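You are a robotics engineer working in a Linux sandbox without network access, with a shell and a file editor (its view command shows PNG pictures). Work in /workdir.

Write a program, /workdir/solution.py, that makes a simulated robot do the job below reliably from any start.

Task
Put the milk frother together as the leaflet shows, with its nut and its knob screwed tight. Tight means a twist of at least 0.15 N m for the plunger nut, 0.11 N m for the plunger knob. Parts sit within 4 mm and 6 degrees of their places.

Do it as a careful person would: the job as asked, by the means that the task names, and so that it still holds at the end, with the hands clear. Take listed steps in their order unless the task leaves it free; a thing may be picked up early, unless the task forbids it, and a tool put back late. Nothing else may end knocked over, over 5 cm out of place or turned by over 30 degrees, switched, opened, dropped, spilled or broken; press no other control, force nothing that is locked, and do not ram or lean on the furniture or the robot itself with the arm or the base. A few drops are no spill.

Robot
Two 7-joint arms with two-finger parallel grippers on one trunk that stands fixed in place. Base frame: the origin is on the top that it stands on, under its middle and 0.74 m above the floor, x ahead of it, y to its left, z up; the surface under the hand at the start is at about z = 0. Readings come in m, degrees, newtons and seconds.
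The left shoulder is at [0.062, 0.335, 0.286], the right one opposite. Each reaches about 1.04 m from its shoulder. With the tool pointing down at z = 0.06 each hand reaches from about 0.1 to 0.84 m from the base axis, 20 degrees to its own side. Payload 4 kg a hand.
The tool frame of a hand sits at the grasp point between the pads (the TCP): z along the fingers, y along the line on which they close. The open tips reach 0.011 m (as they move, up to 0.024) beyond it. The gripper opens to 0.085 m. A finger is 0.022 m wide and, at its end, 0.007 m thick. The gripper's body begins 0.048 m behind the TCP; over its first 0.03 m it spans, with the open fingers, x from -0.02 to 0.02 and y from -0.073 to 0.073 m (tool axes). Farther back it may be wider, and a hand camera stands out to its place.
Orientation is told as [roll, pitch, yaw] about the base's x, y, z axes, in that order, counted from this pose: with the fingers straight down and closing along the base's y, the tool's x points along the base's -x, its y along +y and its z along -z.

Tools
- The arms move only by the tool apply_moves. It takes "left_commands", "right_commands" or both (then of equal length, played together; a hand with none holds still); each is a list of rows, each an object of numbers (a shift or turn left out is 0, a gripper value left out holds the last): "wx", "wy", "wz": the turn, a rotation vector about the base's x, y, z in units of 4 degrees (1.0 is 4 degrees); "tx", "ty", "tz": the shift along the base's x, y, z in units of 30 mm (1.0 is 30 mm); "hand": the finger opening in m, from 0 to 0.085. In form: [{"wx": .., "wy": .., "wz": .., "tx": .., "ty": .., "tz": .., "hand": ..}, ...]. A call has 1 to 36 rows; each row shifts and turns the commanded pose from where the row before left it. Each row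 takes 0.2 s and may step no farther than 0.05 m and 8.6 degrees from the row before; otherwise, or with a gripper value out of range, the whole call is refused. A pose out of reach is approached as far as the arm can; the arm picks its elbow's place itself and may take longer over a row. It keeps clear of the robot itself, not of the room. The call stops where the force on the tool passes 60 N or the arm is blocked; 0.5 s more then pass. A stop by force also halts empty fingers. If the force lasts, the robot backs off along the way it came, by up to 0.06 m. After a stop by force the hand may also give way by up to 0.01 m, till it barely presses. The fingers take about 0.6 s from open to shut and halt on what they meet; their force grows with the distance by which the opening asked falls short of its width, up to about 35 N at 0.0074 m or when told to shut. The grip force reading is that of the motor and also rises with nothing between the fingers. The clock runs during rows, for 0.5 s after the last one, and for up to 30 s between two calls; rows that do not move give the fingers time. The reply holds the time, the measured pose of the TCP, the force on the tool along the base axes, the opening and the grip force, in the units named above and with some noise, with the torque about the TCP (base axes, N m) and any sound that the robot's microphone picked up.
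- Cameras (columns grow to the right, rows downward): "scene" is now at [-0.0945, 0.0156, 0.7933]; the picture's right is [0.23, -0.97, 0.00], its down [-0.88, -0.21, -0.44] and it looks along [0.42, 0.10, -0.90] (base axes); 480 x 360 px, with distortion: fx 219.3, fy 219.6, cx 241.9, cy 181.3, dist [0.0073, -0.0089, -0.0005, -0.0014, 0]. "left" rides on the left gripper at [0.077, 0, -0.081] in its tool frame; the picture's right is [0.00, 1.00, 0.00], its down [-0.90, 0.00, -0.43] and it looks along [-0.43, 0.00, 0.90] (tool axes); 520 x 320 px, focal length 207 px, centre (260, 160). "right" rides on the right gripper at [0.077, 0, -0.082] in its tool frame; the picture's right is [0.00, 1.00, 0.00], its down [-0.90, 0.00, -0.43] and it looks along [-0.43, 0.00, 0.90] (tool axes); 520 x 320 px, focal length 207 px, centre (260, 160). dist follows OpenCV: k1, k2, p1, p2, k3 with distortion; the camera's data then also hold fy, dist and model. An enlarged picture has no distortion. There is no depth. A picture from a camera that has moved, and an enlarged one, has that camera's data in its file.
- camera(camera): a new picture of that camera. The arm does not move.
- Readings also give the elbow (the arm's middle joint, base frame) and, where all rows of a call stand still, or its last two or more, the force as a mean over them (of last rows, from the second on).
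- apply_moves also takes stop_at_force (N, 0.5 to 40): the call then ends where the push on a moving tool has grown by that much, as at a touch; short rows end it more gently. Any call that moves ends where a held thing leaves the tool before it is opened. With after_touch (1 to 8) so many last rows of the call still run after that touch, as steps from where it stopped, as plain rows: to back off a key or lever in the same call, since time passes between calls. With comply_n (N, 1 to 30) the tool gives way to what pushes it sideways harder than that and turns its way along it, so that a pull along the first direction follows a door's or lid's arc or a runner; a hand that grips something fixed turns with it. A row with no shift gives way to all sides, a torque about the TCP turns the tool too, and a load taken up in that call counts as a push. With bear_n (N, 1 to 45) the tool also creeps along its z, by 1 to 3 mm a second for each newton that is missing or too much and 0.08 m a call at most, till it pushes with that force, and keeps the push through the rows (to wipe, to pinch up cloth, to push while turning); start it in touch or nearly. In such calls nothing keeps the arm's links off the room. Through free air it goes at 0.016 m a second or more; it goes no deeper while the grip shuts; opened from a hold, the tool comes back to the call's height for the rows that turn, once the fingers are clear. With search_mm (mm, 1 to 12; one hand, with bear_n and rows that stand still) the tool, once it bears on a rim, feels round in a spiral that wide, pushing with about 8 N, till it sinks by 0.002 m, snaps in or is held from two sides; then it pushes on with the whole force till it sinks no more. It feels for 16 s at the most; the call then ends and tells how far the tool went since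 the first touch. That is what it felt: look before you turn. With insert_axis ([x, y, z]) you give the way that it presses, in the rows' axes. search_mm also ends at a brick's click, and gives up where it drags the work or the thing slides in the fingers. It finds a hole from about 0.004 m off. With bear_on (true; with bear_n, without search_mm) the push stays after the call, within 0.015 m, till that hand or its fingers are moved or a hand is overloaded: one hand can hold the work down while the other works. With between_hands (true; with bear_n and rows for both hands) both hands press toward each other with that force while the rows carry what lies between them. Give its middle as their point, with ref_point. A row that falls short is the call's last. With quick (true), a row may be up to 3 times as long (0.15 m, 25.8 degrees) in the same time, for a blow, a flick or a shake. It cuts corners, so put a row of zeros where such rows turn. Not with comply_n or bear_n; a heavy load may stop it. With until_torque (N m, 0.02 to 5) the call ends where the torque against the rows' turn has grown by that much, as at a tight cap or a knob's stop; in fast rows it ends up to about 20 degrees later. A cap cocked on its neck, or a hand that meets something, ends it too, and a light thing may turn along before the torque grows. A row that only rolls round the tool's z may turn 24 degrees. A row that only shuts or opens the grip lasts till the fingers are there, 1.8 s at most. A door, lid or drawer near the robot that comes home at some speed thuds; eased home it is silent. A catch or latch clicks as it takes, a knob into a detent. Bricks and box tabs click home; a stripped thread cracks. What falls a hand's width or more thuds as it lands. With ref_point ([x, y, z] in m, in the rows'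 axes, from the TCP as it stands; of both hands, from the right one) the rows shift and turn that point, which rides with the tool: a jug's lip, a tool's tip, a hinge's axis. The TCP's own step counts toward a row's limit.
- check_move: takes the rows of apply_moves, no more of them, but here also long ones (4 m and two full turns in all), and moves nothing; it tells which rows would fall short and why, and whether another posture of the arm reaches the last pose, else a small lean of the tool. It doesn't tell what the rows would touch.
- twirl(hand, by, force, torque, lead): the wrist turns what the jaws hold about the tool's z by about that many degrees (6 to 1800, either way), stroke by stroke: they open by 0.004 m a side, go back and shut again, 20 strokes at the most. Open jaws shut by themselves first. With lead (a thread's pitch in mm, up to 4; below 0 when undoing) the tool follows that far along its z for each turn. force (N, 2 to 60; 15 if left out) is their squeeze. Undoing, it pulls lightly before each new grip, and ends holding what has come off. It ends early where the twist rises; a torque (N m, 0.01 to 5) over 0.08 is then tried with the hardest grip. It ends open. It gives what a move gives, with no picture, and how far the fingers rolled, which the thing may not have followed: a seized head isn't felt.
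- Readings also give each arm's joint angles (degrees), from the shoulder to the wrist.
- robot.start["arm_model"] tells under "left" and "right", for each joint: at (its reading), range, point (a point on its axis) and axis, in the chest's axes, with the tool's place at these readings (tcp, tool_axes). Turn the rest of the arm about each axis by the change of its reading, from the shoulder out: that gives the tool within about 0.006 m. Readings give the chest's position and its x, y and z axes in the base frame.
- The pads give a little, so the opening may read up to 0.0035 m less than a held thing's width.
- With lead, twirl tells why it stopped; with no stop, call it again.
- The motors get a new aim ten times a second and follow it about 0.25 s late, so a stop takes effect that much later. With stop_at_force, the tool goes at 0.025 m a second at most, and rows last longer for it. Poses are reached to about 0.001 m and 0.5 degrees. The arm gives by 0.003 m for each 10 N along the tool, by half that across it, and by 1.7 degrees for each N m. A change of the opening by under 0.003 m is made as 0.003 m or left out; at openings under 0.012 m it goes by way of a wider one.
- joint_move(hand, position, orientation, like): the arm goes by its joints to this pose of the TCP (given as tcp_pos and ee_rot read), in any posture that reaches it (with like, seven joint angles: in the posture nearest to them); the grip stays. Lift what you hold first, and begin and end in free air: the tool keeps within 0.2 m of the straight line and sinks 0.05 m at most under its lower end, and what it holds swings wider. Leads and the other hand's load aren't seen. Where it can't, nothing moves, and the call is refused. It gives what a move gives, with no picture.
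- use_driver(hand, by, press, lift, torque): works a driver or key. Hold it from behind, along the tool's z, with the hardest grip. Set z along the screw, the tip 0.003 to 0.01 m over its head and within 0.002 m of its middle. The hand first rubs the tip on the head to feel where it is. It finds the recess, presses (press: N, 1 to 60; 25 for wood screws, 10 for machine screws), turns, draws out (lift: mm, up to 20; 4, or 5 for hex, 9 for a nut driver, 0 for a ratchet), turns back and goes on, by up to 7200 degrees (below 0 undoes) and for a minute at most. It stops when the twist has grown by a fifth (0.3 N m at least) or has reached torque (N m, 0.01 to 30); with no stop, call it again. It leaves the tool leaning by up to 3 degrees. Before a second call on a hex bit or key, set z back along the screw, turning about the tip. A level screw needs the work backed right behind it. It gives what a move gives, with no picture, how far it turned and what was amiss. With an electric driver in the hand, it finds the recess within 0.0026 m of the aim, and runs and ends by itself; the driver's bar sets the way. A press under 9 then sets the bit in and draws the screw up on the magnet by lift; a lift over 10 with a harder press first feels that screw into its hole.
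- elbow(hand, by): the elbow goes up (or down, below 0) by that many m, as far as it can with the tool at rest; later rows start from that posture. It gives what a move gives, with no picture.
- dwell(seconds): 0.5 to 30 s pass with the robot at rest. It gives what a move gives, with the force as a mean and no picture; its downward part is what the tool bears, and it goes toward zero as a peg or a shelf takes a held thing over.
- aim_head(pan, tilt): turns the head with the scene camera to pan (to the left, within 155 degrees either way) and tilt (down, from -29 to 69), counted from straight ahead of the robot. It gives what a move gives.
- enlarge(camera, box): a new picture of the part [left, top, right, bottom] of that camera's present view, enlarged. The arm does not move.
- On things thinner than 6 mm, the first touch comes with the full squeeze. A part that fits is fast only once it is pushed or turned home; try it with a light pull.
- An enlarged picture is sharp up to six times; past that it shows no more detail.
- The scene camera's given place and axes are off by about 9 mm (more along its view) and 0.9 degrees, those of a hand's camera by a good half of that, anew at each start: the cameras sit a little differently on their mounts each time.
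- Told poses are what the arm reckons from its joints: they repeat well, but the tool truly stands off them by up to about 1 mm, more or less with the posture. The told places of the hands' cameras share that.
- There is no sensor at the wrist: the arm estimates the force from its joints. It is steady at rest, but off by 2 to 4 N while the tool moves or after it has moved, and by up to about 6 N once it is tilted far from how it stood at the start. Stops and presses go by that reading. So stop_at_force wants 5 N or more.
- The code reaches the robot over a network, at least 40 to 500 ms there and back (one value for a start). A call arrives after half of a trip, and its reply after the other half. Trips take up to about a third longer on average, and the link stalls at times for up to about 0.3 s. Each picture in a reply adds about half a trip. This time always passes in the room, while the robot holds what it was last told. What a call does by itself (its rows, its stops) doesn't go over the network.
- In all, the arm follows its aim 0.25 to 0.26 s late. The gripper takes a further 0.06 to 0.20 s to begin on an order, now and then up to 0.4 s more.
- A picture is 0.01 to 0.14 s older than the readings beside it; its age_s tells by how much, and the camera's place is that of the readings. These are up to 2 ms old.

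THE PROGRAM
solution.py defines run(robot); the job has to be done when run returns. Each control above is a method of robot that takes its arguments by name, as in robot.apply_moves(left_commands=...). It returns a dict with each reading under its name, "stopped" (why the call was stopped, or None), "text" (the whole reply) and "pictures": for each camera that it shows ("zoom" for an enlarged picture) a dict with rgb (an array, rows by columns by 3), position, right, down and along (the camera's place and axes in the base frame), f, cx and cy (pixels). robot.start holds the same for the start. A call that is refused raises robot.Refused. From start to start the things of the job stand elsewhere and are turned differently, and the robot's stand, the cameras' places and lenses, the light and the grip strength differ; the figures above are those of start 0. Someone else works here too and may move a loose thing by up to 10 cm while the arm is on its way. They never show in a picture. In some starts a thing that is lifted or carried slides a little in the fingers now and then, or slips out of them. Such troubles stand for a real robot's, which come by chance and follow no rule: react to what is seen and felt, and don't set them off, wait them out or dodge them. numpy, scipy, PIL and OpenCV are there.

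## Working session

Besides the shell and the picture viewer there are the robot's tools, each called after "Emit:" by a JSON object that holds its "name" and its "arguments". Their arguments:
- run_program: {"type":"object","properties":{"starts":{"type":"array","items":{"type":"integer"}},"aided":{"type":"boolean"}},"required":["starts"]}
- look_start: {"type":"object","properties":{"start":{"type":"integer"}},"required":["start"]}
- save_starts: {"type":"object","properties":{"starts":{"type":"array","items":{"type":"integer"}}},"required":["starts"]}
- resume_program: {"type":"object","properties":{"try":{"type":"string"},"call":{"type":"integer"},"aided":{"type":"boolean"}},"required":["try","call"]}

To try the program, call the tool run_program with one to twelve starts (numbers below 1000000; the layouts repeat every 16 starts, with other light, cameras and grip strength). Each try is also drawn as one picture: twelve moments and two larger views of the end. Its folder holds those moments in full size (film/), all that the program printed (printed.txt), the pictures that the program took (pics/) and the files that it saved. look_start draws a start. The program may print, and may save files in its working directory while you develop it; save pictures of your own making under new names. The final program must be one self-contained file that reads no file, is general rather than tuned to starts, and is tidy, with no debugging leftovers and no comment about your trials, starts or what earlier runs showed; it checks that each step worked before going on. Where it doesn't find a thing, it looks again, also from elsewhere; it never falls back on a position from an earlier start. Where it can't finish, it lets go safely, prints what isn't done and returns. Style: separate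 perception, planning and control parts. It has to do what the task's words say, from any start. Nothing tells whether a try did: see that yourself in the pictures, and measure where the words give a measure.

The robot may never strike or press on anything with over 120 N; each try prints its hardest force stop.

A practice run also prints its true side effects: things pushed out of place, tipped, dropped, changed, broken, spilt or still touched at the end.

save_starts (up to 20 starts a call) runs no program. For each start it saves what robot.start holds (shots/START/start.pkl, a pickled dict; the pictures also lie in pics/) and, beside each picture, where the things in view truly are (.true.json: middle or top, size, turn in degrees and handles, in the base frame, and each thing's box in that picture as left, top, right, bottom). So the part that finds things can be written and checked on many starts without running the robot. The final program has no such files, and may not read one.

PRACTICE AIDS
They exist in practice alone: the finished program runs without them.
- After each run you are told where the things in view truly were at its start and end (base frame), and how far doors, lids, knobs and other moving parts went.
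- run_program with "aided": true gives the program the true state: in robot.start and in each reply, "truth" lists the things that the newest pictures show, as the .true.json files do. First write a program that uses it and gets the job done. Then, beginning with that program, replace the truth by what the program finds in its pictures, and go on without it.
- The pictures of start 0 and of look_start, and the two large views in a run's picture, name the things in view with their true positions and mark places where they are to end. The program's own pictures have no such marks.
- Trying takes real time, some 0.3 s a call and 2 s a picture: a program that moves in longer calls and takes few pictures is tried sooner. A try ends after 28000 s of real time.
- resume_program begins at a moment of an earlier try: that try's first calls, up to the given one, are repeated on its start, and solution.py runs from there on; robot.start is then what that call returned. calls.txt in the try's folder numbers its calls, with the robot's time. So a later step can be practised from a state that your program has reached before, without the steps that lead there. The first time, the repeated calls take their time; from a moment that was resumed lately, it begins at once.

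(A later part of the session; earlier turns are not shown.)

```bash
cd /workdir; cat src/d_planning.py
```

```text
# ======================================================================================
# Planning
# ======================================================================================

SIDES = ('left', 'right')
FINGERTIP = 0.024           # beyond the TCP, with the fingers nearly shut
PAD_HALF_WIDTH = 0.011
FINGER_ROOM = 0.02          # how much wider than a part the fingers open
READY = 0.085               # how far back from a part the hand looks at it
ROD_IN_VIEW = (0.035, 0.04, 0.11)       # where, in the tool frame, no held part hides the rod's tip
WRENCH_SLOPE, WRENCH_TURN = 32.0, 25.0  # of the hand that takes the nut from the side
WRIST_END = 162.0           # strokes of the wrist go from minus this to plus this
TRAVEL_HEIGHT = 0.24
CEILING = 0.775             # shelves may hang above this
JOINT_SPEED = 17.0
IMPOSSIBLE = 500.0          # plans are costed in seconds; this much rules one out
MAST = [(0, 0, 0.02, 0.06), (0, 0, 0.06, 0.055)] + [
    (-0.125 * (z - 0.1), 0, z, 0.035) for z in np.arange(0.1, 0.85, 0.04)]


def hand_balls(opening):
    """Balls (x, y, z, radius in the tool frame) that fill the hand and wrist."""
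    y = opening / 2
    tips = [(x, s * (y + 0.005), 0.016, 0.008) for x in (-0.004, 0.004) for s in (-1, 1)]
    fingers = [(0, s * (y + out), z, radius) for s in (-1, 1)
               for out, z, radius in ((0.007, -0.002, 0.012), (0.016, -0.025, 0.017))]
    body = [(0, across, -0.062, 0.022) for across in (-0.052, -0.026, 0, 0.026, 0.052)]
    camera = [(0.078, 0, -0.092, 0.024)] + [(0.055, s, -0.15, 0.024) for s in (-0.025, 0.025)]
    wrist = [(0, 0, -z, radius) for z, radius in ((0.108, 0.042), (0.15, 0.048), (0.19, 0.048), (0.23, 0.048),
                                                  (0.27, 0.058), (0.31, 0.058))]
    return np.array(tips + fingers + body + camera + wrist)


def rolling(balls):
    """Balls that cover these at any roll of the tool."""
    off_axis = balls[length(balls[:, :2]) > 0.04]
    return np.concatenate([balls] + [balls_at(pose(0 * UP, rotation(roll * UP)), off_axis) for roll in range(60, 360, 60)])


def held_balls(name, grasp):
    """The hand's balls, and small ones on the outside of a part that has this pose in the tool frame."""
    points = [radius * heading(bearing) + height * UP
              for radius, bottom, top in PARTS[name].drums for height in np.arange(bottom, top, 0.05)
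              for bearing in np.arange(0, 360, 45 if radius > 0.02 else 120)]
    return np.r_[hand_balls(PARTS[name].width), np.c_[carry(grasp, points), np.full(len(points), 0.002)]]


def balls_at(poses, balls):
    centres = carry(poses, balls[:, :3])
    return np.concatenate([centres, np.broadcast_to(balls[:, 3:], centres.shape[:-1] + (1,))], -1)


def gap(balls, others):
    """Least distance between two sets of balls."""
    a, b = balls[..., :, None, :], others[..., None, :, :]
    return (length(a[..., :3] - b[..., :3]) - a[..., 3] - b[..., 3]).min((-1, -2))


def shortfall(room, wanted, least=0.0):
    """The cost of having less room than is wanted."""
    share = np.clip((wanted - room) / (wanted - least), 0, None)
    return 20 * share ** 2 + IMPOSSIBLE * (share > 1)


def outside_box(excess):
    """Signed distance to a box or drum, from how far a point is beyond each pair of its faces."""
    return length(np.maximum(excess, 0)) + np.minimum(excess.max(-1), 0)


class Chain:
    """The kinematics of one arm."""

    def __init__(self, start, side):
        model = start['arm_model'][side]
        chest = pose(start['chest position'], np.array(start['chest axes']).T)
        self.at, self.limits = np.array(model['at']), np.array(model['range'])
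        self.points = carry(chest, model['point'])
        self.axes = unit(model['axis']) @ chest[:3, :3].T
        self.tool = chest @ pose(model['tcp'], np.array(model['tool_axes']).T)
        self.foot = self.points[0] * FLAT
        self.column = np.array([(*self.foot[:2], z, 0.055) for z in np.linspace(0.03, self.points[1, 2], 7)])

    def forward(self, joints):
        """Tool poses, joint places and joint axes for these joint angles."""
        spins = rotation((joints - self.at)[..., None] * self.axes)
        steps = pose(self.points - (spins @ self.points[..., None])[..., 0], spins)
        link, points, directions = np.eye(4), [], []
        for index in range(7):
            link = link @ steps[..., index, :, :]
            points.append(link[..., :3, :3] @ self.points[index] + origin(link))
            directions.append(link[..., :3, :3] @ self.axes[index])
        return link @ self.tool, np.stack(points, -2), np.stack(directions, -2)

    def inverse(self, targets, joints, rounds, moving=1.0):
        """The least change of the moving joints that reaches the targets, and whether it does."""
        for _ in range(rounds):
            tools, points, directions = self.forward(joints)
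            miss = np.concatenate([origin(targets) - origin(tools),
                                   0.3 * np.radians(turn_between(tools, targets))], -1)
            sweep = np.cross(directions, origin(tools)[..., None, :] - points)
            effect = np.swapaxes(np.concatenate([sweep, 0.3 * directions], -1), -1, -2) * moving
            back = np.swapaxes(effect, -1, -2)
            step = (back @ np.linalg.solve(effect @ back + 1e-4 * np.eye(6), miss[..., None]))[..., 0]
            joints = joints + np.degrees(step) / np.maximum(1, 2 * np.abs(step).max(-1, keepdims=True))
        return joints, length(miss) < 0.002

    def postures(self, targets, swivels, present):
        """Postures that reach the targets, elbow up or like the present one, each with its target's index."""
        wrists = origin(backed(targets, 0.31)) - self.foot
        bearings = np.degrees(np.arctan2(wrists[:, 1], wrists[:, 0])) * self.axes[0, 2]
        seeds = np.array([(-swivel, 20, swivel, 100, 0, bend, roll)
                          for swivel in swivels for bend in (60, -50) for roll in (-90, 90)], float)
        index = np.repeat(np.arange(len(targets)), len(seeds))
        joints = np.tile(seeds, (len(targets), 1))
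        joints[:, 0] += bearings[index]
        if abs(present[2]) > 20:
            index, joints = np.r_[index, :len(targets)], np.r_[joints, [present] * len(targets)]
        joints, reached = self.inverse(targets[index], joints, 20, np.array([1, 1, 0, 1, 1, 1, 1]))
        joints = (joints + 180) % 360 - 180
        good = reached & (self.slack(joints) > 0) & (np.abs(joints[:, 0]) < 150)
        _, first = np.unique(np.c_[index, np.round(joints / 5)][good], axis=0, return_index=True)
        return joints[good][first], index[good][first]

    def follow(self, routes, joints):
        """The postures that the arm goes through along each route, and whether it gets through."""
        path, through = [], True
        for stage in range(routes.shape[-3]):
            joints, reached = self.inverse(routes[..., stage, :, :], joints, 3)
            path.append(joints)
            through = through & reached
        return np.stack(path, -2), through

    def wrist(self, joints):
        """The last joint's angle, counted about the tool's z."""
        return joints[..., 6] * np.sign(dot(self.axes[6], self.tool[:3, 2]))

    def strokes(self, tool, joints):
        """The postures that the arm goes through as its wrist turns a downward tool from end to end."""
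        joints = self.inverse(tool, joints, 10)[0]
        turns = np.linspace(0, self.wrist(joints) + np.array([-WRIST_END, WRIST_END]), 20).T
        return self.follow(turned(tool, turns[..., None] * UP, origin(tool)), np.stack([joints] * 2))[0].reshape(-1, 7)

    def slack(self, joints):
        """Degrees left to the nearest joint limit, straight elbow or straight wrist."""
        limits = np.minimum(joints - self.limits[:, 0], self.limits[:, 1] - joints).min(-1)
        return np.minimum(limits, np.minimum(joints[..., 3] - 12, np.abs(joints[..., 5]) - 8))

    def balls(self, joints, hand):
        """Balls that fill the hand, the forearm and the upper arm."""
        tools, points, _ = self.forward(joints)
        shoulder, elbow, wrist = points[..., 1, :], points[..., 3, :], points[..., 5, :]
        links = [end + share * (elbow - end) for end in (wrist, shoulder) for share in np.linspace(0.15, 1, 6)]
        links = np.stack(links, -2)
        links = np.concatenate([links, np.full(links.shape[:-1] + (1,), 0.055)], -1)
        return np.concatenate([balls_at(tools, hand), links], -2)


class Scene:
    """What is known of the table: the loose things, the board and the big things at the back."""

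    def __init__(self):
        self.things = {}
        self.board = self.backdrop = self.walls = None

    def lay_out(self, board, backdrop, robot):
        """No wall stands between the bare stretches of the table and the robot's balls."""
        self.board, self.backdrop = board, backdrop
        beside = robot[:, None, :3] + (robot[:, None, 3:] + 0.06) * heading(np.arange(0, 360, 45))
        self.walls = ConvexHull(np.r_[backdrop.bare, beside.reshape(-1, 3)][:, :2]).equations

    def off_board(self, points):
        """Signed distance to the board's outline, positive beside it."""
        local = (points - origin(self.board.place)) @ self.board.place[:3, :2]
        return outside_box(np.abs(local) - self.board.half_size)

    def ground(self, points):
        return BOARD_TOP * (self.off_board(points) < 0)

    def room_to_things(self, balls, ignore=()):
        points, room = balls[..., :3], np.ones(balls.shape[:-1])
        for name, place in self.things.items():
            if name in ignore:
                continue
            drums = [(0, *drum) for drum in PARTS[name].drums] + [HANDLE] * (name == JUG)
            local = (points - origin(place)) @ place[:3, :3]
            for offset, radius, bottom, top in drums:
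                excess = np.stack([np.hypot(local[..., 0] - offset, local[..., 1]) - radius,
                                   np.abs(local[..., 2] - (bottom + top) / 2) - (top - bottom) / 2], -1)
                room = np.minimum(room, outside_box(excess))
        return (room - balls[..., 3]).min(-1)

    def room_to_backdrop(self, balls):
        """The leaflet, and whatever else hides much of the table, is taken to lean back from its foot."""
        height = balls[..., 2]
        room = np.maximum(0.49 * height - 0.87 * self.backdrop.depth(balls), height - 0.28)
        return (room - 1.4 * balls[..., 3]).min(-1)

    def room_to_walls(self, balls):
        return -(balls[..., :2] @ self.walls[:, :2].T + self.walls[:, 2] + balls[..., 3:]).max((-1, -2))

    def risk(self, balls, ignore=()):
        """The cost of passing through these sets of balls, one path for each leading index."""
        bulk = balls[..., balls.reshape(-1, *balls.shape[-2:])[0, :, 3] > 0.01, :]
        cost = shortfall(self.room_to_things(balls, ignore).min(-1), 0.02, -0.002)
        cost += shortfall((bulk[..., 2] - bulk[..., 3] - self.ground(bulk[..., :3])).min((-1, -2)), 0.008, -0.004)
        cost += shortfall(CEILING - (bulk[..., 2] + bulk[..., 3]).max((-1, -2)), 0.012)
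        cost += shortfall(self.room_to_backdrop(bulk).min(-1), 0.03, -0.015)
        cost += shortfall(gap(balls, np.array(MAST)).min(-1), 0.03, -0.005)
        return cost + shortfall(self.room_to_walls(bulk).min(-1), 0.055, 0.02)


def spun_round(tools, pivots, step=15):
    """Tool poses at every turn about the vertical through their pivots, along a new first axis."""
    turns = np.arange(0, 360, step)[:, None] * UP
    return turned(tools, turns.reshape(-1, *(1,) * (tools.ndim - 2), 3), pivots)


def aimed(tools, point, spot):
    """Tool poses shifted so that the point lies at that spot of the tool's frame."""
    return shifted(tools, point - carry(tools, [spot])[..., 0, :])


def raised(tools, name=None):
    """Tool poses lifted to where the hand, with that part in it, passes over everything."""
    height = TRAVEL_HEIGHT + 0.07 * (name in (PLUNGER, LOADED))
    return shifted(tools, np.maximum(height - origin(tools)[..., 2:], 0) * UP)


def total_cost(plans):
    return sum(plan.cost for plan in plans)


def grasps(part, place, floor):
    """Tool poses that take a part across its axis, how far each leans from it, and how shallow it is."""
    axis = place[:3, 2]
    level = np.cross(UP, axis) if abs(axis[2]) < 0.9999 else np.array([0.0, 1.0, 0.0])
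    facing = axes(-axis, np.cross(axis, level))
    spin, lean = (grid.ravel() for grid in np.meshgrid(np.arange(0, 360, 15), np.arange(-180, 180, 5)))
    frames = facing @ rotation(spin[:, None] * UP) @ rotation(lean[:, None] * [0, 1, 0])
    x, y, z = np.moveaxis(frames, -1, 0)
    lean = np.minimum(np.abs(lean), 180 - np.abs(lean)) if part.reversible else np.abs(lean)

    # A slanted pad takes the part nearer to its low corner, which stays off the floor or the disc.
    centre = origin(place) + part.grip * axis
    normal, depth = (axis, part.grip - part.disc) if part.disc else (UP, centre[2] - floor - 0.0005)
    aside = np.clip(0.012 * (x @ normal), -0.006, 0.006)
    sag = (PAD_HALF_WIDTH - np.abs(aside)) * np.abs(x @ normal) + (part.width / 2 + 0.012) * np.abs(y @ normal)
    reach = np.minimum(np.maximum(part.reach, 0.0001 * lean),
                       (depth - 0.001 - sag) / np.maximum(-z @ normal, 0.1))
    tools = pose(centre + aside[:, None] * x + (reach - FINGERTIP)[:, None] * z, frames)
    usable = (angle(z, -UP) < 68) & (reach > -0.0006) & ((lean > 15) | (lean % 10 == 0))
    if part.disc:
        usable &= lean <= 35
    return tools[usable], lean[usable], np.maximum(part.reach - reach, 0)[usable]


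@dataclass
class Plan:
    side: str
    stations: np.ndarray    # the poses that the tool goes through
    joints: np.ndarray      # the posture at the first of them
    via: np.ndarray         # a posture on the way there, or None
    swept: np.ndarray       # balls that cover the arm on its way there and along the route
    cost: float


class Planner:
    """Chooses where and how the arms go, from their present postures."""

    def __init__(self, scene, arms):
        self.scene, self.arms = scene, arms

    def other(self, side):
        return self.arms['left' if side == 'right' else 'right']

    def transfers(self, side, ends, hand, ignore, past):
        """Ways by the joints to each of these postures: straight, shoulder first and shoulder last.

        Returns, for each way, the posture halfway, the swept balls and the cost.
        """
        chain, joints, shoulder = self.arms[side].chain, self.arms[side].joints, np.arange(7) == 0
        vias = np.stack([(joints + ends) / 2, np.where(shoulder, ends, joints), np.where(shoulder, joints, ends)], 1)
        corners, share = vias[:, :, None], np.linspace(0.2, 1, 5)[:, None]
        legs = [joints + share * (corners - joints), corners + share * (ends[:, None, None] - corners)]
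        swept = chain.balls(np.concatenate(legs, 2), hand)
        costs = (self.scene.risk(swept, ignore) + [0, 6, 6]
                 + shortfall(self.scene.room_to_things(swept).min(-1), 0.025, 0.005)
                 + shortfall(gap(swept, self.other(side).chain.column).min(-1), 0.07, 0.04))
        return vias, swept, costs + (shortfall(gap(swept, self.other(side).balls()).min(-1), 0.05) if past else 0)

    def cheapest(self, sides, stations, costs, hand, ignore=(), swivels=(0,), extra=None, past=False):
        """The best of many routes, for one of these arms that goes by its joints to the route's start.

        `extra` adds costs by first postures and swept balls. With `past`, the other arm stays where it is.
        """
        stations = np.stack(np.broadcast_arrays(*stations)).reshape(len(stations), -1, 4, 4)
        if stations.shape[1] == 0:
            return None
        routes = route(*stations)
        balls = balls_at(routes, hand)
        costs = np.ravel(costs) + self.scene.risk(balls, ignore)
        plans = []
        for side in sides:
            chain, joints, column = self.arms[side].chain, self.arms[side].joints, self.other(side).chain.column
            rough = (costs + shortfall(gap(balls, chain.column).min(-1), 0.06, 0.025)
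                     + shortfall(gap(balls, column).min(-1), 0.09, 0.04))
            short = np.argsort(rough)[:min(150, np.sum(rough < IMPOSSIBLE))]
            starts, index = chain.postures(routes[short, 0], swivels, joints) if len(short) else ([], [])
            if not len(index):
                continue
            index = short[index]
            paths, through = chain.follow(routes[index], starts)
            swept = chain.balls(paths, hand)
            totals = (rough[index] + self.scene.risk(swept, ignore) + IMPOSSIBLE * ~through
                      + shortfall(gap(swept, column).min(-1), 0.07, 0.04)
                      + shortfall(chain.slack(paths).min(-1), 14, 2)
                      + np.abs(starts - joints).max(-1) / JOINT_SPEED + np.abs(starts[:, 2]) / 30
                      + (0 if extra is None else extra(starts, swept)))
            few = np.argsort(totals)[:24]
            vias, swings, tolls = self.transfers(side, starts[few], hand, ignore, past)
            rank, way = np.unravel_index(np.argmin(totals[few, None] + tolls), tolls.shape)
            best = few[rank]
            plans.append(Plan(side, stations[:, index[best]], starts[best], vias[rank, way] if way else None,
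                              np.r_[swings[rank, way], swept[best]].reshape(-1, 4), totals[best] + tolls[rank, way]))
        return min((plan for plan in plans if plan.cost < IMPOSSIBLE), key=lambda plan: plan.cost, default=None)

    def rest(self, side, avoid):
        """A place, high up and near the arm's own foot, where it waits clear of the given balls."""
        foot, hand = self.arms[side].chain.foot, hand_balls(self.arms[side].opening)
        places = np.array([foot + reach * heading(np.sign(foot[1]) * bearing) + height * UP
                           for bearing in (-50, -30, -10, 15, 35) for reach in (0.27, 0.36) for height in (0.3, 0.36)])
        return self.cheapest([side], [spun_round(pose(places, TOOL_DOWN), places, 60)], 0, hand, past=True,
                             extra=lambda _, swept: shortfall(gap(swept[:, -1], avoid), 0.13, 0.01))

    def look(self, sides, point, height):
        """A pose at that height from which the hand's camera looks down on a point."""
        tools = np.stack([aimed(pose(point, TOOL_DOWN), point, (ahead, 0, height - point[2]))
                          for ahead in (0.05, -0.02, -0.1)])
        return self.cheapest(sides, [spun_round(tools, point, 30)], np.tile([0, 1, 5], 12), hand_balls(0.085))

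    def calibration(self, side):
        """Poses from which the hand's camera sees the jug's rim from several sides and distances."""
        rim = origin(self.scene.things[JUG]) + RIM_HEIGHT * UP
        stations = [spun_round(aimed(pose(rim, rotation(yaw * UP) @ TOOL_DOWN), rim, spot), rim)
                    for yaw, *spot in ((0, 0.04, 0, 0.185), (30, 0.06, 0, 0.1), (80, 0.04, 0.07, 0.1),
                                       (130, 0.04, -0.07, 0.1), (170, 0.04, 0, 0.155))]
        return self.cheapest([side], stations, 0, hand_balls(0.085))

    def pick(self, sides, name, place):
        """Stations: above the part, ready to take it, at it."""
        part = PARTS[name]
        on_table = origin(place)[2] + lowest(part, place[:3, 2]) < BOARD_TOP / 2
        tools, lean, shallow = grasps(part, place, 0 if on_table else BOARD_TOP)
        ready, hand = backed(tools, READY), hand_balls(part.width + FINGER_ROOM)
        tips = balls_at(tools, hand[:4])
        over_edge = (tips[..., 2] - tips[..., 3] < BOARD_TOP) * np.clip(0.012 - self.scene.off_board(tips[..., :3]), 0, None)
        costs = lean / 3 + 1000 * shallow + 15 * (lean > part.lean) + 2000 * on_table * over_edge.max(-1)
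        return self.cheapest(sides, [raised(ready, name), ready, tools], costs, hand,
                             (name, PLUNGER) if name == LOADED else (name,))

    def free_spots(self, reach=0.18):
        """Level places up to so far along the board, with how much room each has, the roomiest first."""
        spots = carry(self.scene.board.place, [(along, across, 0) for along in np.arange(-reach, reach + 0.01, 0.03)
                                               for across in (-0.06, 0, 0.06)])
        spots = spots[np.abs(self.scene.off_board(spots) - 0.01) > 0.048]
        spots[:, 2] = self.scene.ground(spots)
        room = self.scene.room_to_things(np.c_[spots + 0.005 * UP, np.zeros(len(spots))][:, None], (LOADED,))
        order = np.argsort(-room)
        return spots[order], room[order]

    def set_down(self, side, name, grasp, spots):
        """Stations: above a spot, the held part on it as upright as the hand allows, the hand drawn back."""
        part, tool = PARTS[name], np.linalg.inv(grasp)
        tilts = np.array([tilt for tilt in (0, 10, 20, 30, 60, 90) if tilt <= angle(tool[:3, 2], -UP)])
        frames = rotation(tilts[:, None] * unit(np.cross(UP, tool[:3, 2])))
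        places = pose(spots[:, None] - lowest(part, frames[..., 2])[:, None] * UP, frames)
        tools = spun_round(places @ tool, origin(places), 20)
        costs = tilts * (1 + (tilts > 25)) + IMPOSSIBLE * (angle(tools[..., :3, 2], -UP) > 66)
        return self.cheapest([side], [raised(tools, name), tools, raised(backed(tools, READY), name)], costs,
                             held_balls(name, grasp), (name,))

    def fitting(self, side, name, grasp):
        """Stations: where the camera sees past the held part to the jug, the part over its place, the part in it."""
        jug = origin(self.scene.things[JUG])
        if name in (PLUNGER, LOADED):
            mouth, spot, depth = jug + RIM_HEIGHT * UP, (0.05, 0.08, 0.2), RIM_HEIGHT - JUG_FLOOR
        else:
            mouth, spot, depth = jug + (JUG_FLOOR + ROD_LENGTH) * UP, ROD_IN_VIEW, 0.005 if name == KNOB else 0.06
        tools = spun_round(upright(mouth) @ np.linalg.inv(grasp), mouth)
        hand = held_balls(name, grasp)
        stations = [aimed(tools, mouth, spot), shifted(tools, 0.02 * UP), shifted(tools, -depth * UP)]
        if name == KNOB:
            return self.cheapest_for_strokes(side, stations, hand, (JUG, PLUNGER))
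        return self.cheapest([side], stations, 0, hand, (JUG, PLUNGER))

    def fitters(self, name):
        """The arms that get at the jug well with a part that they hold straight."""
        part = PARTS[name]
        grasp = pose((FINGERTIP - part.reach + part.grip) * UP, TOOL_DOWN)
        plans = [plan for plan in (self.fitting(side, name, grasp) for side in self.arms) if plan is not None]
        return [plan.side for plan in plans if plan.cost < min(plan.cost for plan in plans) + 20]

    def cheapest_for_strokes(self, side, stations, hand, ignore, past=False):
        """The best route for an arm whose wrist then goes to and fro, which also swings the elbow."""
        plan = self.cheapest([side], stations, 0, rolling(hand), ignore, past=past,
                             extra=lambda starts, _: np.abs(starts[:, 6]) / 8)
        if plan is None:
            return None
        chain = self.arms[side].chain
        swept = chain.balls(chain.strokes(plan.stations[-1], plan.joints), hand)
        cost = plan.cost + self.scene.risk(swept, ignore)
        return replace(plan, swept=np.r_[plan.swept, swept.reshape(-1, 4)], cost=cost) if cost < IMPOSSIBLE else None

    def twirl(self, side, foot, past=False):
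        """Stations for a hand that turns the rod from above: over it, at it."""
        tools = spun_round(pose(foot + (ROD_LENGTH - 0.004) * UP, TOOL_DOWN), foot, 60)
        return self.cheapest_for_strokes(side, [shifted(tools, 0.11 * UP), tools], hand_balls(0.02), (LOADED,), past)

    def wrench(self, top, foot):
        """Stations for the other hand, which comes from the side to the nut, turns it and leaves."""
        chain, hand = self.arms[top.side].chain, rolling(hand_balls(0.02))
        waiting, working = (chain.balls(chain.inverse(tool, top.joints, 10)[0], hand) for tool in top.stations)
        elbows = chain.balls(chain.strokes(top.stations[-1], top.joints)[4::5], hand[:0])
        working = np.r_[working, elbows.reshape(-1, 4)]

        def crowding(_, swept):
            low = swept[..., 0, 2] < 0.1
            return shortfall(np.where(low, gap(swept, working), gap(swept, waiting)).min(-1), 0.04, 0.015)

        nut = foot + (SEATS[NUT] + NUT_THREAD + PARTS[NUT].grip + 0.002) * UP
        level = axes(heading(0.0) * np.cos(np.radians(WRENCH_SLOPE)) - UP * np.sin(np.radians(WRENCH_SLOPE)), -UP)
        tools = spun_round(backed(pose(nut, level), FINGERTIP - 0.007), nut, 5)
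        ready, ends = backed(tools, 0.06), turned(tools, -WRENCH_TURN * UP, nut)
        stations = [raised(backed(tools, 0.13)), ready, tools, between(tools, ends, 2)[:, 0], ends, tools, ready]
        return self.cheapest([self.other(top.side).side], stations, 0, hand_balls(PARTS[NUT].width + FINGER_ROOM),
                             (LOADED,), (-50, -25, 0, 25, 50), crowding)

    def two_hands(self, foot):
        """Plans for a hand on the rod and a hand on the nut, with the plunger standing there."""
        tops = [self.twirl(side, foot) for side in self.arms]
        pairs = [(top, self.wrench(top, foot)) for top in tops if top is not None]
        return min((pair for pair in pairs if pair[1] is not None), key=total_cost, default=None)

    def workplace(self, place):
        """An arm to carry the plunger from that place, and a spot where both hands get at it well."""
        carriers = [side for side in self.arms if self.pick([side], LOADED, place) is not None]
        spots, room = self.free_spots(0.3)
        best, least = None, np.inf
        for spot in sorted(spots[room > 0.05], key=lambda spot: -spot[2]):
            pair = self.two_hands(spot)
            cost = np.inf if pair is None else total_cost(pair) + 10 * (spot[2] < BOARD_TOP)
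            carrier = self.pick(carriers, LOADED, upright(spot)) if cost < least else None
            if carrier is not None and cost + carrier.cost < least:
                best, least = (carrier.side, spot), cost + carrier.cost
            if least < 20:
                break
        if best is None:
            raise Trouble('there is no room to screw the nut down')
        return best
```

```bash
cd /workdir; cat src/a_geometry.py src/b_parts.py src/c1_find.py
```

```text
"""Put a milk frother together as its leaflet shows.

Order of work: plunger into the jug; coarse sieve, spacer, fine sieve and nut onto its rod; the nut
screwed tight (for this the plunger comes out of the jug and goes back in); lid; knob screwed tight.

The file has five parts: geometry, perception, planning, control and the job itself.
Lengths are in metres, angles in degrees and forces in newtons. A pose is a 4 x 4 matrix in the
base frame. Functions on poses and points take whole arrays of them.
"""
from contextlib import contextmanager, suppress
from dataclasses import dataclass, replace
from functools import cached_property

import cv2
import numpy as np
from scipy.linalg import block_diag
from scipy.optimize import least_squares
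from scipy.spatial import ConvexHull
from scipy.spatial.transform import Rotation

# ======================================================================================
# Geometry
# ======================================================================================

UP = np.array([0.0, 0.0, 1.0])
FLAT = np.array([1.0, 1.0, 0.0])
TOOL_DOWN = np.diag([-1.0, 1.0, -1.0])


class Trouble(Exception):
    """A step did not work."""


def length(v):
    return np.linalg.norm(v, axis=-1)


def unit(v):
    v = np.asarray(v, float)
    return v / (length(v)[..., None] + 1e-12)


def dot(a, b):
    return np.sum(a * b, axis=-1)


def angle(a, b):
    return np.degrees(np.arccos(np.clip(dot(unit(a), unit(b)), -1, 1)))


def heading(azimuth):
    a = np.radians(azimuth)
    return np.stack([np.cos(a), np.sin(a), np.zeros_like(a)], -1)


def rotation(vector):
    """Rotation matrices from rotation vectors in degrees."""
    vector = np.asarray(vector, float)
    matrices = Rotation.from_rotvec(vector.reshape(-1, 3), degrees=True).as_matrix()
    return matrices.reshape(vector.shape + (3,))


def turn_between(start, end):
    """Rotation vectors, in degrees and base axes, that take one orientation to another."""
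    change = end[..., :3, :3] @ np.swapaxes(start[..., :3, :3], -1, -2)
    vectors = Rotation.from_matrix(change.reshape(-1, 3, 3)).as_rotvec(degrees=True)
    return vectors.reshape(change.shape[:-1])


def axes(z, x_hint):
    """Orientation with the given z axis and its x axis as near to the hint as may be."""
    z = unit(z)
    x = unit(x_hint - z * dot(z, x_hint)[..., None])
    return np.stack(np.broadcast_arrays(x, np.cross(z, x), z), -1)


def axes_round(z):
    """Some orientation with the given z axis."""
    return axes(z, np.eye(3)[np.argmin(np.abs(z))])


def pose(position, orientation):
    position = np.asarray(position, float)
    result = np.zeros(np.broadcast_shapes(position.shape[:-1], orientation.shape[:-2]) + (4, 4))
    result[..., :3, :3], result[..., :3, 3], result[..., 3, 3] = orientation, position, 1
    return result


def upright(position):
    return pose(position, np.eye(3))


def origin(poses):
    return poses[..., :3, 3]


def carry(poses, points):
    """Base-frame places of points that are given in the frame of each pose."""
    return np.asarray(points) @ np.swapaxes(poses[..., :3, :3], -1, -2) + origin(poses)[..., None, :]


def shifted(poses, shift):
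    return pose(origin(poses) + shift, poses[..., :3, :3])


def backed(poses, distance):
    """Tool poses drawn back along the fingers."""
    return shifted(poses, -distance * poses[..., :3, 2])


def turned(poses, vector, pivot):
    spin = rotation(vector)
    lever = (spin @ (origin(poses) - pivot)[..., None])[..., 0]
    return pose(pivot + lever, spin @ poses[..., :3, :3])


def between(start, end, count):
    """Evenly spaced poses after `start` up to `end`, along a new axis before the matrices."""
    share = np.arange(1, count + 1)[:, None] / count
    positions = origin(start)[..., None, :] + share * (origin(end) - origin(start))[..., None, :]
    spin = rotation(share * turn_between(start, end)[..., None, :])
    return pose(positions, spin @ start[..., None, :3, :3])


def route(*stations, step=0.03, turn=8.0):
    """Poses in short steps through the stations, the first station included."""
    stations = np.broadcast_arrays(*stations)
    legs = [stations[0][..., None, :, :]]
    for start, end in zip(stations, stations[1:]):
        steps = max(length(origin(end) - origin(start)).max() / step,
                    length(turn_between(start, end)).max() / turn)
        legs.append(between(start, end, max(1, int(np.ceil(steps)))))
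    return np.concatenate(legs, -3)


# The parts. Each has its own frame: the origin in the middle of its underside, z along its bore.

JUG, PLUNGER, COARSE, SPACER = 'jug', 'plunger', 'coarse sieve', 'spacer'
FINE, NUT, LID, KNOB = 'fine sieve', 'nut', 'lid', 'knob'
LOADED = 'plunger with its sieves'


@dataclass(frozen=True)
class Part:
    drums: tuple            # cylinders that hold it: radius, bottom, top
    rings: tuple            # what tells it from afar: kind of surface, radius, height, whether it is there
    middle: float           # the height at which those rings place it
    plain: float            # the score from which those rings leave no doubt
    profile: tuple          # its outline from the bottom up: radius, height
    marks: tuple            # circles on its faces: radius, height, which way the face looks
    grip: float = 0.0       # height of the middle of the stretch that the pads take
    reach: float = 0.0      # how far the fingertips may go below that
    width: float = 0.0      # its width there
    disc: float = 0.0       # top of the disc that the fingertips stay above
    lean: float = 4.0       # how far the hand may lean from its axis to fit it
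    tilts: tuple = ()       # at which it may come to rest, other than upright
    reversible: bool = False

    @property
    def radius(self):
        return max(drum[0] for drum in self.drums)

    @property
    def height(self):
        return max(drum[2] for drum in self.drums)


def sieve(colour):
    return Part(drums=((0.034, 0, 0.004), (0.010, 0.004, 0.011)),
                rings=((colour, 0.031, 0.004, True), (colour, 0.006, 0.010, True), (colour, 0.042, 0, False)),
                middle=0.004, plain=0.55,
                profile=((0.0338, 0), (0.0338, 0.0034), (0.0098, 0.0034), (0.0098, 0.0107)),
                marks=((0.0288, 0.0034, 1), (0.0032, 0.011, 1)), grip=0.0075, reach=0.0025, width=0.020, disc=0.004,
                lean=37, tilts=(14,))


def collar(colour, radius, height, chamfer, reach):
    return Part(drums=((radius, 0, height),),
                rings=((colour, 0.6 * radius, height / 2, True), ('ground', radius + 0.009, height / 2, True)),
                middle=height / 2, plain=0.75,
                profile=((radius - chamfer, 0), (radius, chamfer), (radius, height - chamfer), (radius - chamfer, height)),
                marks=((0.0033, 0, -1), (0.0033, height, 1)),
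                grip=height / 2, reach=reach, width=2 * radius, lean=37, tilts=(20, 40, 65, 90), reversible=True)


PARTS = {
    JUG: Part(drums=((0.039, 0, 0.105),),
              rings=(('grey', 0.018, 0.105, True), ('grey', 0.033, 0.105, True), ('gleam', 0.0385, 0.105, True),
                     ('gleam', 0.032, 0.105, False), ('ground', 0.046, 0.105, True)),
              middle=0.105, plain=0.28, profile=(), marks=((0.039, 0.105, 1), (0.037, 0.105, 1))),
    PLUNGER: Part(drums=((0.033, 0, 0.004), (0.003, 0.004, 0.150)),
                  rings=(('grey', 0.031, 0.004, True), ('gleam', 0.031, 0.004, True), ('grey', 0.004, 0.004, True),
                         ('ground', 0.022, 0.004, True), ('ground', 0.039, 0.004, True)),
                  middle=0.004, plain=0.35, profile=((0.0327, 0), (0.0327, 0.003)), marks=((0.02885, 0.003, 1),),
                  grip=0.136, reach=0.014, width=0.006, lean=25),
    LOADED: Part(drums=((0.034, 0, 0.030), (0.013, 0.030, 0.057), (0.003, 0.057, 0.150)),
                 rings=(('blue', 0.031, 0.029, True), ('blue', 0.042, 0.029, False), ('blue', 0.006, 0.029, False)),
                 middle=0.029, plain=0.55, profile=((0.0338, 0.026), (0.0338, 0.0294)), marks=((0.0288, 0.0294, 1),),
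                 grip=0.136, reach=0.014, width=0.006, lean=12),
    COARSE: sieve('red'),
    SPACER: collar('yellow', 0.009, 0.011, chamfer=0.0006, reach=0.0035),
    FINE: sieve('blue'),
    NUT: collar('black', 0.0128, 0.014, chamfer=0.001, reach=0.0045),
    LID: Part(drums=((0.036, 0, 0.008), (0.041, 0.008, 0.011), (0.012, 0.011, 0.027)),
              rings=(('black', 0.012, 0.011, True), ('black', 0.024, 0.011, True), ('black', 0.034, 0.011, True),
                     ('gleam', 0.042, 0.011, False), ('ground', 0.048, 0.011, True)),
              middle=0.011, plain=0.65,
              profile=((0.041, 0.008), (0.041, 0.0108), (0.0117, 0.0145), (0.0117, 0.0265)),
              marks=((0.0038, 0.027, 1),), grip=0.021, reach=0.0055, width=0.024, disc=0.0145, lean=37, tilts=(14,)),
    KNOB: Part(drums=((0.015, 0, 0.026),), rings=(('wood', 0.004, 0.011, True), ('wood', 0.010, 0.011, True)),
               middle=0.012, plain=0.48,
               profile=((0.009, 0), (0.0135, 0.0048), (0.015, 0.012), (0.0135, 0.020), (0.0085, 0.0248), (0.0005, 0.026)),
               marks=((0.0033, 0, -1),), grip=0.012, reach=0.008, width=0.030, tilts=(47, 78, 101, 136, 172)),
}
ROD_END = Part(drums=((0.003, 0.138, 0.150),), rings=(), middle=0.150, plain=1,
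               profile=((0.003, 0.138), (0.003, 0.148), (0.002, 0.150)), marks=())
ROD_LENGTH = 0.150
SEATS = {COARSE: 0.004, SPACER: 0.015, FINE: 0.026, NUT: 0.037, LID: 0.093, KNOB: 0.139}     # up the plunger
NUT_THREAD = 0.006          # how far above its seat the nut meets its thread
BOARD_TOP = 0.010
JUG_FLOOR = 0.004
RIM_RADIUS = 0.03847
RIM_HEIGHT = 0.105
HANDLE = (0.056, 0.022, 0.015, 0.100)       # distance from the jug's axis, radius, bottom, top


# ======================================================================================
# Perception
# ======================================================================================

# Colours, as the logarithms of red over green and of blue over green.
HUES = {'grey': (0.04, -0.01), 'green': (-0.19, -0.20), 'wood': (0.25, -0.33),
        'red': (0.62, -0.03), 'yellow': (0.28, -0.85), 'blue': (-0.25, 0.36)}
CELL = 0.002                # of the maps that show the table from above


def hues(rgb):
    logs = np.log(rgb + 4)
    return logs[..., ::2] - logs[..., 1:2]


def white_balanced(rgb):
    """The picture without its colour cast; most of any picture is grey, green or wood."""
    off = hues(cv2.blur(rgb, (5, 5))[::6, ::6]).reshape(-1, 1, 2) - np.float32(list(HUES.values())[:3])
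    red, blue = np.median(off[np.arange(len(off)), length(off).argmin(1)], 0)
    return rgb * np.exp(np.float32([-red, 0, -blue]))


class View:
    """A picture with its camera."""

    def __init__(self, picture, mount=np.eye(4)):
        self.told = pose(picture['position'], axes(picture['along'], picture['right']))
        self.camera = self.told @ mount
        self.rgb = white_balanced(np.asarray(picture['rgb'], np.float32))
        self.focal, self.centre = picture['f'], np.array([picture['cx'], picture['cy']])
        self.size = np.array(self.rgb.shape[1::-1])
        self.blurs = {}

    @property
    def eye(self):
        return origin(self.camera)

    def project(self, points):
        local = (points - self.eye) @ self.camera[:3, :3]
        return self.centre + self.focal * local[..., :2] / np.maximum(local[..., 2:], 1e-3)

    def shows(self, points):
        pixels = self.project(points)
        return ((pixels > 1) & (pixels < self.size - 2)).all(-1)

    def sample(self, image, points, outside=cv2.BORDER_CONSTANT):
        """The values of an image of this view at points in space."""
        pixels = self.project(points).reshape(-1, 2).astype(np.float32)
        padded = np.resize(pixels, (len(pixels) // 1024 + 1, 1024, 2))
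        values = cv2.remap(image, padded, None, cv2.INTER_LINEAR, borderMode=outside)
        return values.reshape(-1, *image.shape[2:])[:len(pixels)].reshape(points.shape[:-1] + image.shape[2:])

    def blurred(self, width):
        width = max(0.8, round(float(width) * 2) / 2)
        if width not in self.blurs:
            self.blurs[width] = cv2.GaussianBlur(self.rgb, (0, 0), width)
        return self.blurs[width]

    def slide(self, point, height):
        """The point at that height which is seen in the same place."""
        return self.eye + (point - self.eye) * ((height - self.eye[2]) / (point[..., 2] - self.eye[2]))[..., None]

    @cached_property
    def kinds(self):
        """For each kind of surface, how much each pixel looks like it (0 to 1)."""
        logs = np.log(self.blurred(0.8) + 4)
        nearness = -np.sum((hues(self.blurred(0.8))[..., None, :] - np.float32(list(HUES.values()))) ** 2, -1) / 0.02
        shares = np.exp(nearness - nearness.max(-1, keepdims=True))
        kinds = dict(zip(HUES, np.moveaxis(shares / shares.sum(-1, keepdims=True), -1, 0).copy()))
        kinds['ground'] = kinds['green'] + kinds['wood']
        light = logs.max(-1)
        usual = np.average(light, weights=kinds['ground'] + 1e-6)
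        kinds['black'] = kinds['grey'] * np.clip((usual - light - 0.05) / 0.3, 0, 1)
        lines = cv2.morphologyEx(logs.min(-1), cv2.MORPH_TOPHAT, np.ones((9, 9), np.uint8))
        kinds['gleam'] = cv2.dilate(np.clip(lines / 0.25, 0, 1), np.ones((2, 2), np.uint8))
        return {kind: np.float32(image) for kind, image in kinds.items()}


def table_grid(middle, half_width, frame=np.eye(3)):
    steps = np.arange(-half_width, half_width, CELL)
    return middle * FLAT + steps[:, None, None] * frame[:, 0] + steps[None, :, None] * frame[:, 1]


def ring_mean(image, radius):
    size = int(radius / CELL) + 2
    rows, columns = np.mgrid[-size:size + 1, -size:size + 1]
    ring = np.clip(1 - np.abs(np.hypot(rows, columns) - radius / CELL), 0, None)
    return cv2.filter2D(image, -1, np.float32(ring / ring.sum()), borderType=cv2.BORDER_CONSTANT)


def roundness(view, centres, radius):
    """How well the picture shows the outline of a ball at each of these places."""
    sight = np.swapaxes(axes(centres - view.eye, view.camera[:3, 0]), -1, -2)
    outward, along = (heading(np.arange(start, start + 360, 18)) @ sight for start in (0, 90))
    outline, contrasts = centres[..., None, :] + radius * outward, []
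    for way in (outward, along):
        before, after = (view.sample(view.blurred(0.8), outline + step * way, cv2.BORDER_REPLICATE)
                         for step in (-0.0013, 0.0013))
        contrasts.append(length(after - before) / (before.mean(-1) + 20))
    across, along = contrasts
    return np.mean((across - along) / (across + along + 0.05), -1)


def sightings(view, name, grid):
    """Where on the table a part may be, as (score, the middle of the part), best first."""
    part, scores = PARTS[name], np.ones(grid.shape[:2], np.float32)
    for kind, radius, height, wanted in part.rings:
        seen = view.sample(view.kinds[kind], grid + (height + BOARD_TOP / 2) * UP)
        share = np.clip(ring_mean(seen, radius), 0, 1)
        scores *= share if wanted else 1 - share
    middles = grid + (part.middle + BOARD_TOP / 2) * UP
    if name == KNOB:
        scores[scores < 0.4] = 0
        scores[scores > 0] *= roundness(view, middles[scores > 0], part.radius)
    smooth = cv2.GaussianBlur(scores, (0, 0), 1.5) if part.reversible else scores
    peaks = np.argwhere((smooth == cv2.dilate(smooth, np.ones((15, 15), np.uint8))) & (scores > 0.03))
    found = [(float(scores[row, column]), middles[row, column]) for row, column in peaks]
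    return sorted(found, key=lambda sighting: -sighting[0])[:8]


class Board:
    """The green board: x along it, y towards the back of the table."""

    def __init__(self, view):
        grid = table_grid(np.array([0.35, 0.0, 0.0]), 0.7) + BOARD_TOP * UP
        green = cv2.morphologyEx(np.uint8(view.sample(view.kinds['green'], grid) > 0.5),
                                 cv2.MORPH_OPEN, np.ones((9, 9), np.uint8))
        count, labels, stats, _ = cv2.connectedComponentsWithStats(cv2.dilate(green, np.ones((21, 21), np.uint8)))
        if count < 2:
            raise Trouble('the board is not in view')
        points = grid[(labels == 1 + stats[1:, cv2.CC_STAT_AREA].argmax()) & (green > 0)] * FLAT
        frames = rotation(np.arange(-180, 0, 0.5)[:, None] * UP)
        low, high = np.percentile(points[::5] @ frames, (0.3, 99.7), axis=1)
        spans = (high - low)[:, :2]
        best = np.argmin(spans.prod(-1) + (spans[:, 0] < spans[:, 1]))
        self.place = pose(frames[best] @ (low + high)[best] / 2, frames[best])
        self.half_size = spans[best] / 2


class Backdrop:
    """Where the free table ends behind the board: at the leaflet's foot, or else at the wall."""

    HALF_WIDTH = 0.6

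    def __init__(self, view, board):
        self.place = board.place
        grid = table_grid(origin(board.place), self.HALF_WIDTH, board.place[:3, :3])
        covered = cv2.medianBlur(np.uint8(view.sample(1 - view.kinds['ground'], grid) > 0.5), 25)
        self.bare = grid[::5, ::5][covered[::5, ::5] == 0]
        covered = cv2.morphologyEx(covered, cv2.MORPH_OPEN, np.ones((55, 21), np.uint8))
        behind = np.arange(covered.shape[1]) * CELL - self.HALF_WIDTH
        feet = np.where(covered & (behind > board.half_size[1]), behind, self.HALF_WIDTH).min(1)
        self.feet = cv2.erode(feet[None], np.ones((1, 41), np.uint8))[0]

    def depth(self, points):
        """How far points are behind that line."""
        local = (points[..., :3] - origin(self.place)) @ self.place[:3, :2]
        return local[..., 1] - np.interp((local[..., 0] + self.HALF_WIDTH) / CELL,
                                         np.arange(len(self.feet)), self.feet)
```

```bash
cd /workdir; cat src/c2_fit.py src/c3_jug.py src/c4_places.py
```

```text
def outline(part, places, eye):
    """Points on a part's edges as seen from the eye, the way across each edge, and which are in sight."""
    eyes = carry(np.linalg.inv(places), [eye])
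    corners = np.array(part.profile).reshape(-1, 2)
    sides = unit(np.diff(corners, axis=0)[:, ::-1] * [1, -1])
    faces = np.r_[[(0, -1)], sides, [(0, 1)]]
    circles = [(*corner, below, above) for corner, below, above in zip(corners, faces, faces[1:])]
    circles += [(radius, height, np.array([0, way]), np.array([1, way])) for radius, height, way in part.marks]
    points, tangents, seen = [], [], []
    for index, (radius, height, below, above) in enumerate(circles):
        out = heading(np.linspace(0, 360, 24 if radius < 0.006 else 48, endpoint=False))
        ring = radius * out + height * UP
        first, second = (dot(unit(eyes - ring), face[0] * out + face[1] * UP) for face in (below, above))
        if index >= len(corners):
            visible = first > 0.2
        else:
            convex = below[0] * above[1] - below[1] * above[0] > 0
            crease = (np.minimum(first, second) > 0.15) & (dot(below, above) < 0.72)
            visible = crease | (convex & (first * second < 0))
        points.append(np.broadcast_to(ring, visible.shape + (3,)))
        tangents.append(np.broadcast_to(np.cross(UP, out), visible.shape + (3,)))
        seen.append(visible)

    # Each side also shows two straight edges, where the line of sight grazes it.
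    bearing = np.degrees(np.arctan2(eyes[..., 1], eyes[..., 0]))
    for low, high, side in zip(corners, corners[1:], sides):
        count = int(min(10, 12 * length(high - low) / corners[:, 0].max()))
        if side[0] < 0.3 or count == 0:
            continue
        cosine = (dot(low, side) - side[1] * eyes[..., 2]) / (side[0] * length(eyes[..., :2]) + 1e-9)
        out = heading(bearing + np.repeat([-1, 1], count) * np.degrees(np.arccos(np.clip(cosine, -1, 1))))
        radius, height = np.tile(np.linspace(low, high, count + 2)[1:-1], (2, 1)).T
        points.append(radius[:, None] * out + height[:, None] * UP)
        tangents.append((high - low)[0] * out + (high - low)[1] * UP)
        seen.append(np.broadcast_to((np.abs(cosine) < 1) & (np.abs(unit(eyes)[..., 2]) < 0.97), out.shape[:-1]))
    points = carry(places, np.concatenate(points, -2))
    tangents = np.concatenate(tangents, -2) @ np.swapaxes(places[..., :3, :3], -1, -2)
    return points, unit(np.cross(tangents, points - eye)), np.concatenate(seen, -1)


def edges(view, points, normals, reach):
    """How far along its normal the edge near each point lies, and how clear it is (0 to 1)."""
    pixel = np.median(length(points - view.eye)) / view.focal
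    step = max(reach / 8, 0.7 * pixel)
    count = int(np.ceil(reach / step)) + 2
    offsets = np.arange(-count, count + 1) * step
    lines = view.sample(view.blurred(0.7 * step / pixel),
                        points[..., None, :] + offsets[:, None] * normals[..., None, :], cv2.BORDER_REPLICATE)
    slopes = length(lines[..., 2:, :] - lines[..., :-2, :]) / (lines.mean((-1, -2))[..., None] + 20)
    tops = (slopes[..., 1:-1] >= slopes[..., 2:]) & (slopes[..., 1:-1] >= slopes[..., :-2])
    clearness = tops * slopes[..., 1:-1] / (slopes[..., 1:-1] + 0.1)
    best = np.argmax(clearness * (1 - 0.4 * (offsets[2:-2] / offsets[-3]) ** 2), -1)[..., None]
    before, peak, after = (np.take_along_axis(slopes, best + shift, -1)[..., 0] for shift in range(3))
    fraction = np.clip((after - before) / (2 * (2 * peak - before - after) + 1e-9), -0.5, 0.5)
    return offsets[2:-2][best[..., 0]] + step * fraction, np.take_along_axis(clearness, best, -1)[..., 0], pixel


def robust_solution(rows, misses, weights, scale, prior, wanted):
    """Least squares that heeds misses far beyond the scale little, drawn toward `wanted` by the prior."""
    change = np.zeros(wanted.shape)
    for widen in (4, 2, 1, 1):
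        left = misses - (rows @ change[..., None])[..., 0]
        heeded = np.swapaxes(rows * (weights / (1 + (left / (widen * scale)) ** 2) ** 2)[..., None], -1, -2)
        heeded /= 10 * scale ** 2
        change = np.linalg.solve(heeded @ rows + prior,
                                 heeded @ misses[..., None] + prior @ wanted[..., None])[..., 0]
    return change


def fit(views, part, guesses, play, tilt, reach=0.003, hidden=None):
    """Fit a part's outline to the pictures, from each of the guesses.

    The columns of `play` tell how far its middle may well be off in three ways, `tilt` how far its axis may.
    Returns the places and, for each, how much of the outline the pictures bear out (0 to 1).
    """
    prior = np.linalg.inv(block_diag(play @ play.T, np.radians(tilt) ** 2 * np.eye(3)))
    places = guesses
    for reach in reach * np.array([1, 1, 0.6, 0.4, 0.25, 0.15, 0.1, 0.1]):
        middles = carry(places, [part.middle * UP])
        rows, misses, weights, seens, nearness = [], [], [], [], []
        for view in views:
            points, normals, seen = outline(part, places, view.eye)
            seen = seen & view.shows(points) & (True if hidden is None else ~hidden(points))
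            miss, clearness, pixel = edges(view, points, normals, reach)
            rows.append(np.concatenate([normals, np.cross(points - middles, normals)], -1))
            misses.append(miss), seens.append(seen), weights.append(seen * clearness)
            nearness.append(np.exp(-(miss / max(0.00025, pixel)) ** 2 / 2))
        rows = np.concatenate(rows, -2)
        misses, weights, seens, nearness = (np.concatenate(a, -1) for a in (misses, weights, seens, nearness))
        back = np.concatenate([(carry(guesses, [part.middle * UP]) - middles)[..., 0, :],
                               np.radians(turn_between(places, guesses))], -1)
        change = robust_solution(rows, misses, weights, max(reach / 4, 0.0002), prior, back)
        places = shifted(turned(places, np.degrees(change[..., 3:]), middles[..., 0, :]), change[..., :3])
    return places, np.sum(weights * nearness, -1) / np.maximum(seens.sum(-1), 30)


def lowest(part, axis):
    """The height of a part's lowest point over its origin, with its axis as given."""
    radius, height = np.array(part.profile + ((part.drums[0][0], 0),) * (part.radius > 0.02)).T
    return np.min(axis[..., 2:] * height - length(axis * FLAT)[..., None] * radius, -1)


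def ways_to_lie(name, view, middle):
    """The ways in which a part that is seen there may lie, on the table and on the board."""
    part = PARTS[name]
    turns = np.array([0 * UP] + [tilt * heading(bearing) for tilt in part.tilts for bearing in range(0, 360, 30)])
    frames = np.repeat(rotation(turns), 2, 0)
    axis = frames[..., 2]
    heights = np.tile([0, BOARD_TOP], len(turns)) - lowest(part, axis) + part.middle * axis[:, 2]
    return pose(view.slide(middle, heights) - part.middle * axis, frames)


def rim_points(view, middle):
    """Points on the bright line of the jug's rim, whose middle is seen near that place."""
    points = middle + np.arange(0.032, 0.045, 0.00015)[:, None] * heading(np.arange(0, 360, 3))[:, None]
    colours = cv2.GaussianBlur(view.sample(view.blurred(0.8), points), (13, 1), 2)
    light = 2 * np.log(colours.min(-1) + 4) - np.log(colours.max(-1) + 4)
    ridge = light[:, 8:-8] - np.maximum(light[:, :-16], light[:, 16:])
    return points[np.arange(len(points)), ridge.argmax(1) + 8][ridge.max(1) > 0.05]


def fit_rim(views, middles, mount_play):
    """The camera's mount, the middle of the rim, and the share of the rim that each view bears out."""
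    height = middles[0][2]
    sights = [(rim_points(view, middle) - view.eye) @ view.camera[:3, :3] for view, middle in zip(views, middles)]

    def misses(values):
        for view, sight in zip(views, sights):
            camera = view.camera @ pose(values[:3] / 1000, rotation(values[3:6]))
            rays = sight @ camera[:3, :3].T
            hits = origin(camera) + rays * (height - camera[2, 3]) / rays[:, 2:]
            yield (length(hits[:, :2] - values[6:] / 1000) - RIM_RADIUS) / 0.0002

    values = np.r_[np.zeros(6), 1000 * np.mean(middles, 0)[:2]]
    for loss in ('soft_l1', 'cauchy'):
        values = least_squares(lambda v: np.concatenate([*misses(v), v[:6] / mount_play]), values, loss=loss).x
    shares = [np.sum(np.abs(miss) < 2) / 120 for miss in misses(values)]
    return pose(values[:3] / 1000, rotation(values[3:6])), np.r_[values[6:] / 1000, height], min(shares)


def handle_bearing(views, foot):
    """The direction in which the black handle stands out from a jug with its foot at that place."""
    bearings = np.arange(0, 360, 3)
    points = foot + 0.092 * UP + np.arange(0.046, 0.072, 0.002)[:, None] * heading(bearings)[:, None]
    black = sum(view.sample(view.kinds['black'], points).mean(1) for view in views)
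    return bearings[np.argmax(2 * black - np.roll(black, 6) - np.roll(black, -6))]


def lying_place(view, name, middle):
    """How a part lies that is seen at that place, and how well the picture bears that out."""
    part = PARTS[name]
    for _ in range(2):
        guesses = ways_to_lie(name, view, middle)
        places, scores = fit([view], part, guesses, np.diag([0.003, 0.003, 0.002]), 12)
        scores = scores - 0.03 * (angle(places[:, :3, 2], UP) > 3) * (name == KNOB)
        place = places[np.argmax(scores)]
        middle = carry(place, [part.middle * UP])[0]
    if part.reversible and place[2, 2] < 0:
        place = turned(place, 180 * place[:3, 0], middle)
    if angle(place[:3, 2], UP) < 2.5:
        ground = BOARD_TOP * (origin(place)[2] > BOARD_TOP / 2)
        if abs(origin(place)[2] - ground) < 0.004:
            place = upright(view.slide(middle, ground + part.middle) - part.middle * UP)
    return place, scores.max()


def behind_fingers(tool, opening, eye):
    """A test of which points the fingers hide from the eye."""
    def hidden(points):
        local = (points - origin(tool)) @ tool[:3, :3]
        way = unit((eye - points) @ tool[:3, :3])
        x, y, z = np.moveaxis(local[..., None, :] + np.arange(0, 0.06, 0.003)[:, None] * way[..., None, :], -1, 0)
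        half_width = np.where(z > -0.012, PAD_HALF_WIDTH + 0.0015, 0.022)
        return ((np.abs(x) < half_width) & (np.abs(y) > opening / 2 - 0.0008) & (z < FINGERTIP + 0.001)).any(-1)
    return hidden


def behind_wall(jug, eye):
    """A test of which points in the jug its wall hides from the eye."""
    def hidden(points):
        share = (jug[2] + RIM_HEIGHT - eye[2]) / (points[..., 2:] - eye[2])
        return (length((eye + share * (points - eye) - jug) * FLAT) > RIM_RADIUS - 0.002) & (share[..., 0] < 1)
    return hidden


def held_place(view, part, place, tool, opening):
    """Where a held part is that may have slid or swung between the pads, and how sure that is."""
    x, y, z = tool[:3, :3].T
    down = unit(y * y[2] - UP)
    sunk = np.outer((0, 0.002, 0.004, 0.006), down)
    slid = np.array([across * x + along * z for across in (0, -0.004, 0.004) for along in (0, -0.003, 0.004)])
    hidden, found = behind_fingers(tool, opening, view.eye), []
    for slides, sideways, swings, tilt, doubt in ((sunk, 0.0003, [0], 0.2, 0), (slid, 0.002, [0], 0.2, 0.04),
                                                  (slid, 0.002, [0, -3, 3, -8, 8, -16, 16, -30, 30], 6, 0.07)):
        swung = turned(place, np.outer(swings, y), carry(place, [part.grip * UP])[0])
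        guesses = shifted(swung[:, None], slides).reshape(-1, 4, 4)
        play = np.c_[sideways * np.cross(y, down), 0.002 * y, 0.002 * down]
        places, scores = fit([view], part, guesses, play, tilt, 0.0025, hidden)
        found.append((places[np.argmax(scores)], scores.max() - doubt))
    return max(found, key=lambda result: result[1])


def standing_place(views, part, foot, across, along, hidden=None):
    """Where an upright part is that may be so far from `foot` across and along its axis, and how sure that is."""
    sideways, upward = (np.arange(-spread, spread + 1e-6, 0.002) for spread in (across, along))
    guesses = upright(foot + np.array([(x, y, z) for x in sideways for y in sideways for z in upward]))
    play = np.diag(np.clip((across, across, along), 0.0001, 0.002))
    places, scores = fit(views, part, guesses, play, 0.3, 0.0015, hidden)
    return origin(places[np.argmax(scores)]), scores.max()
```

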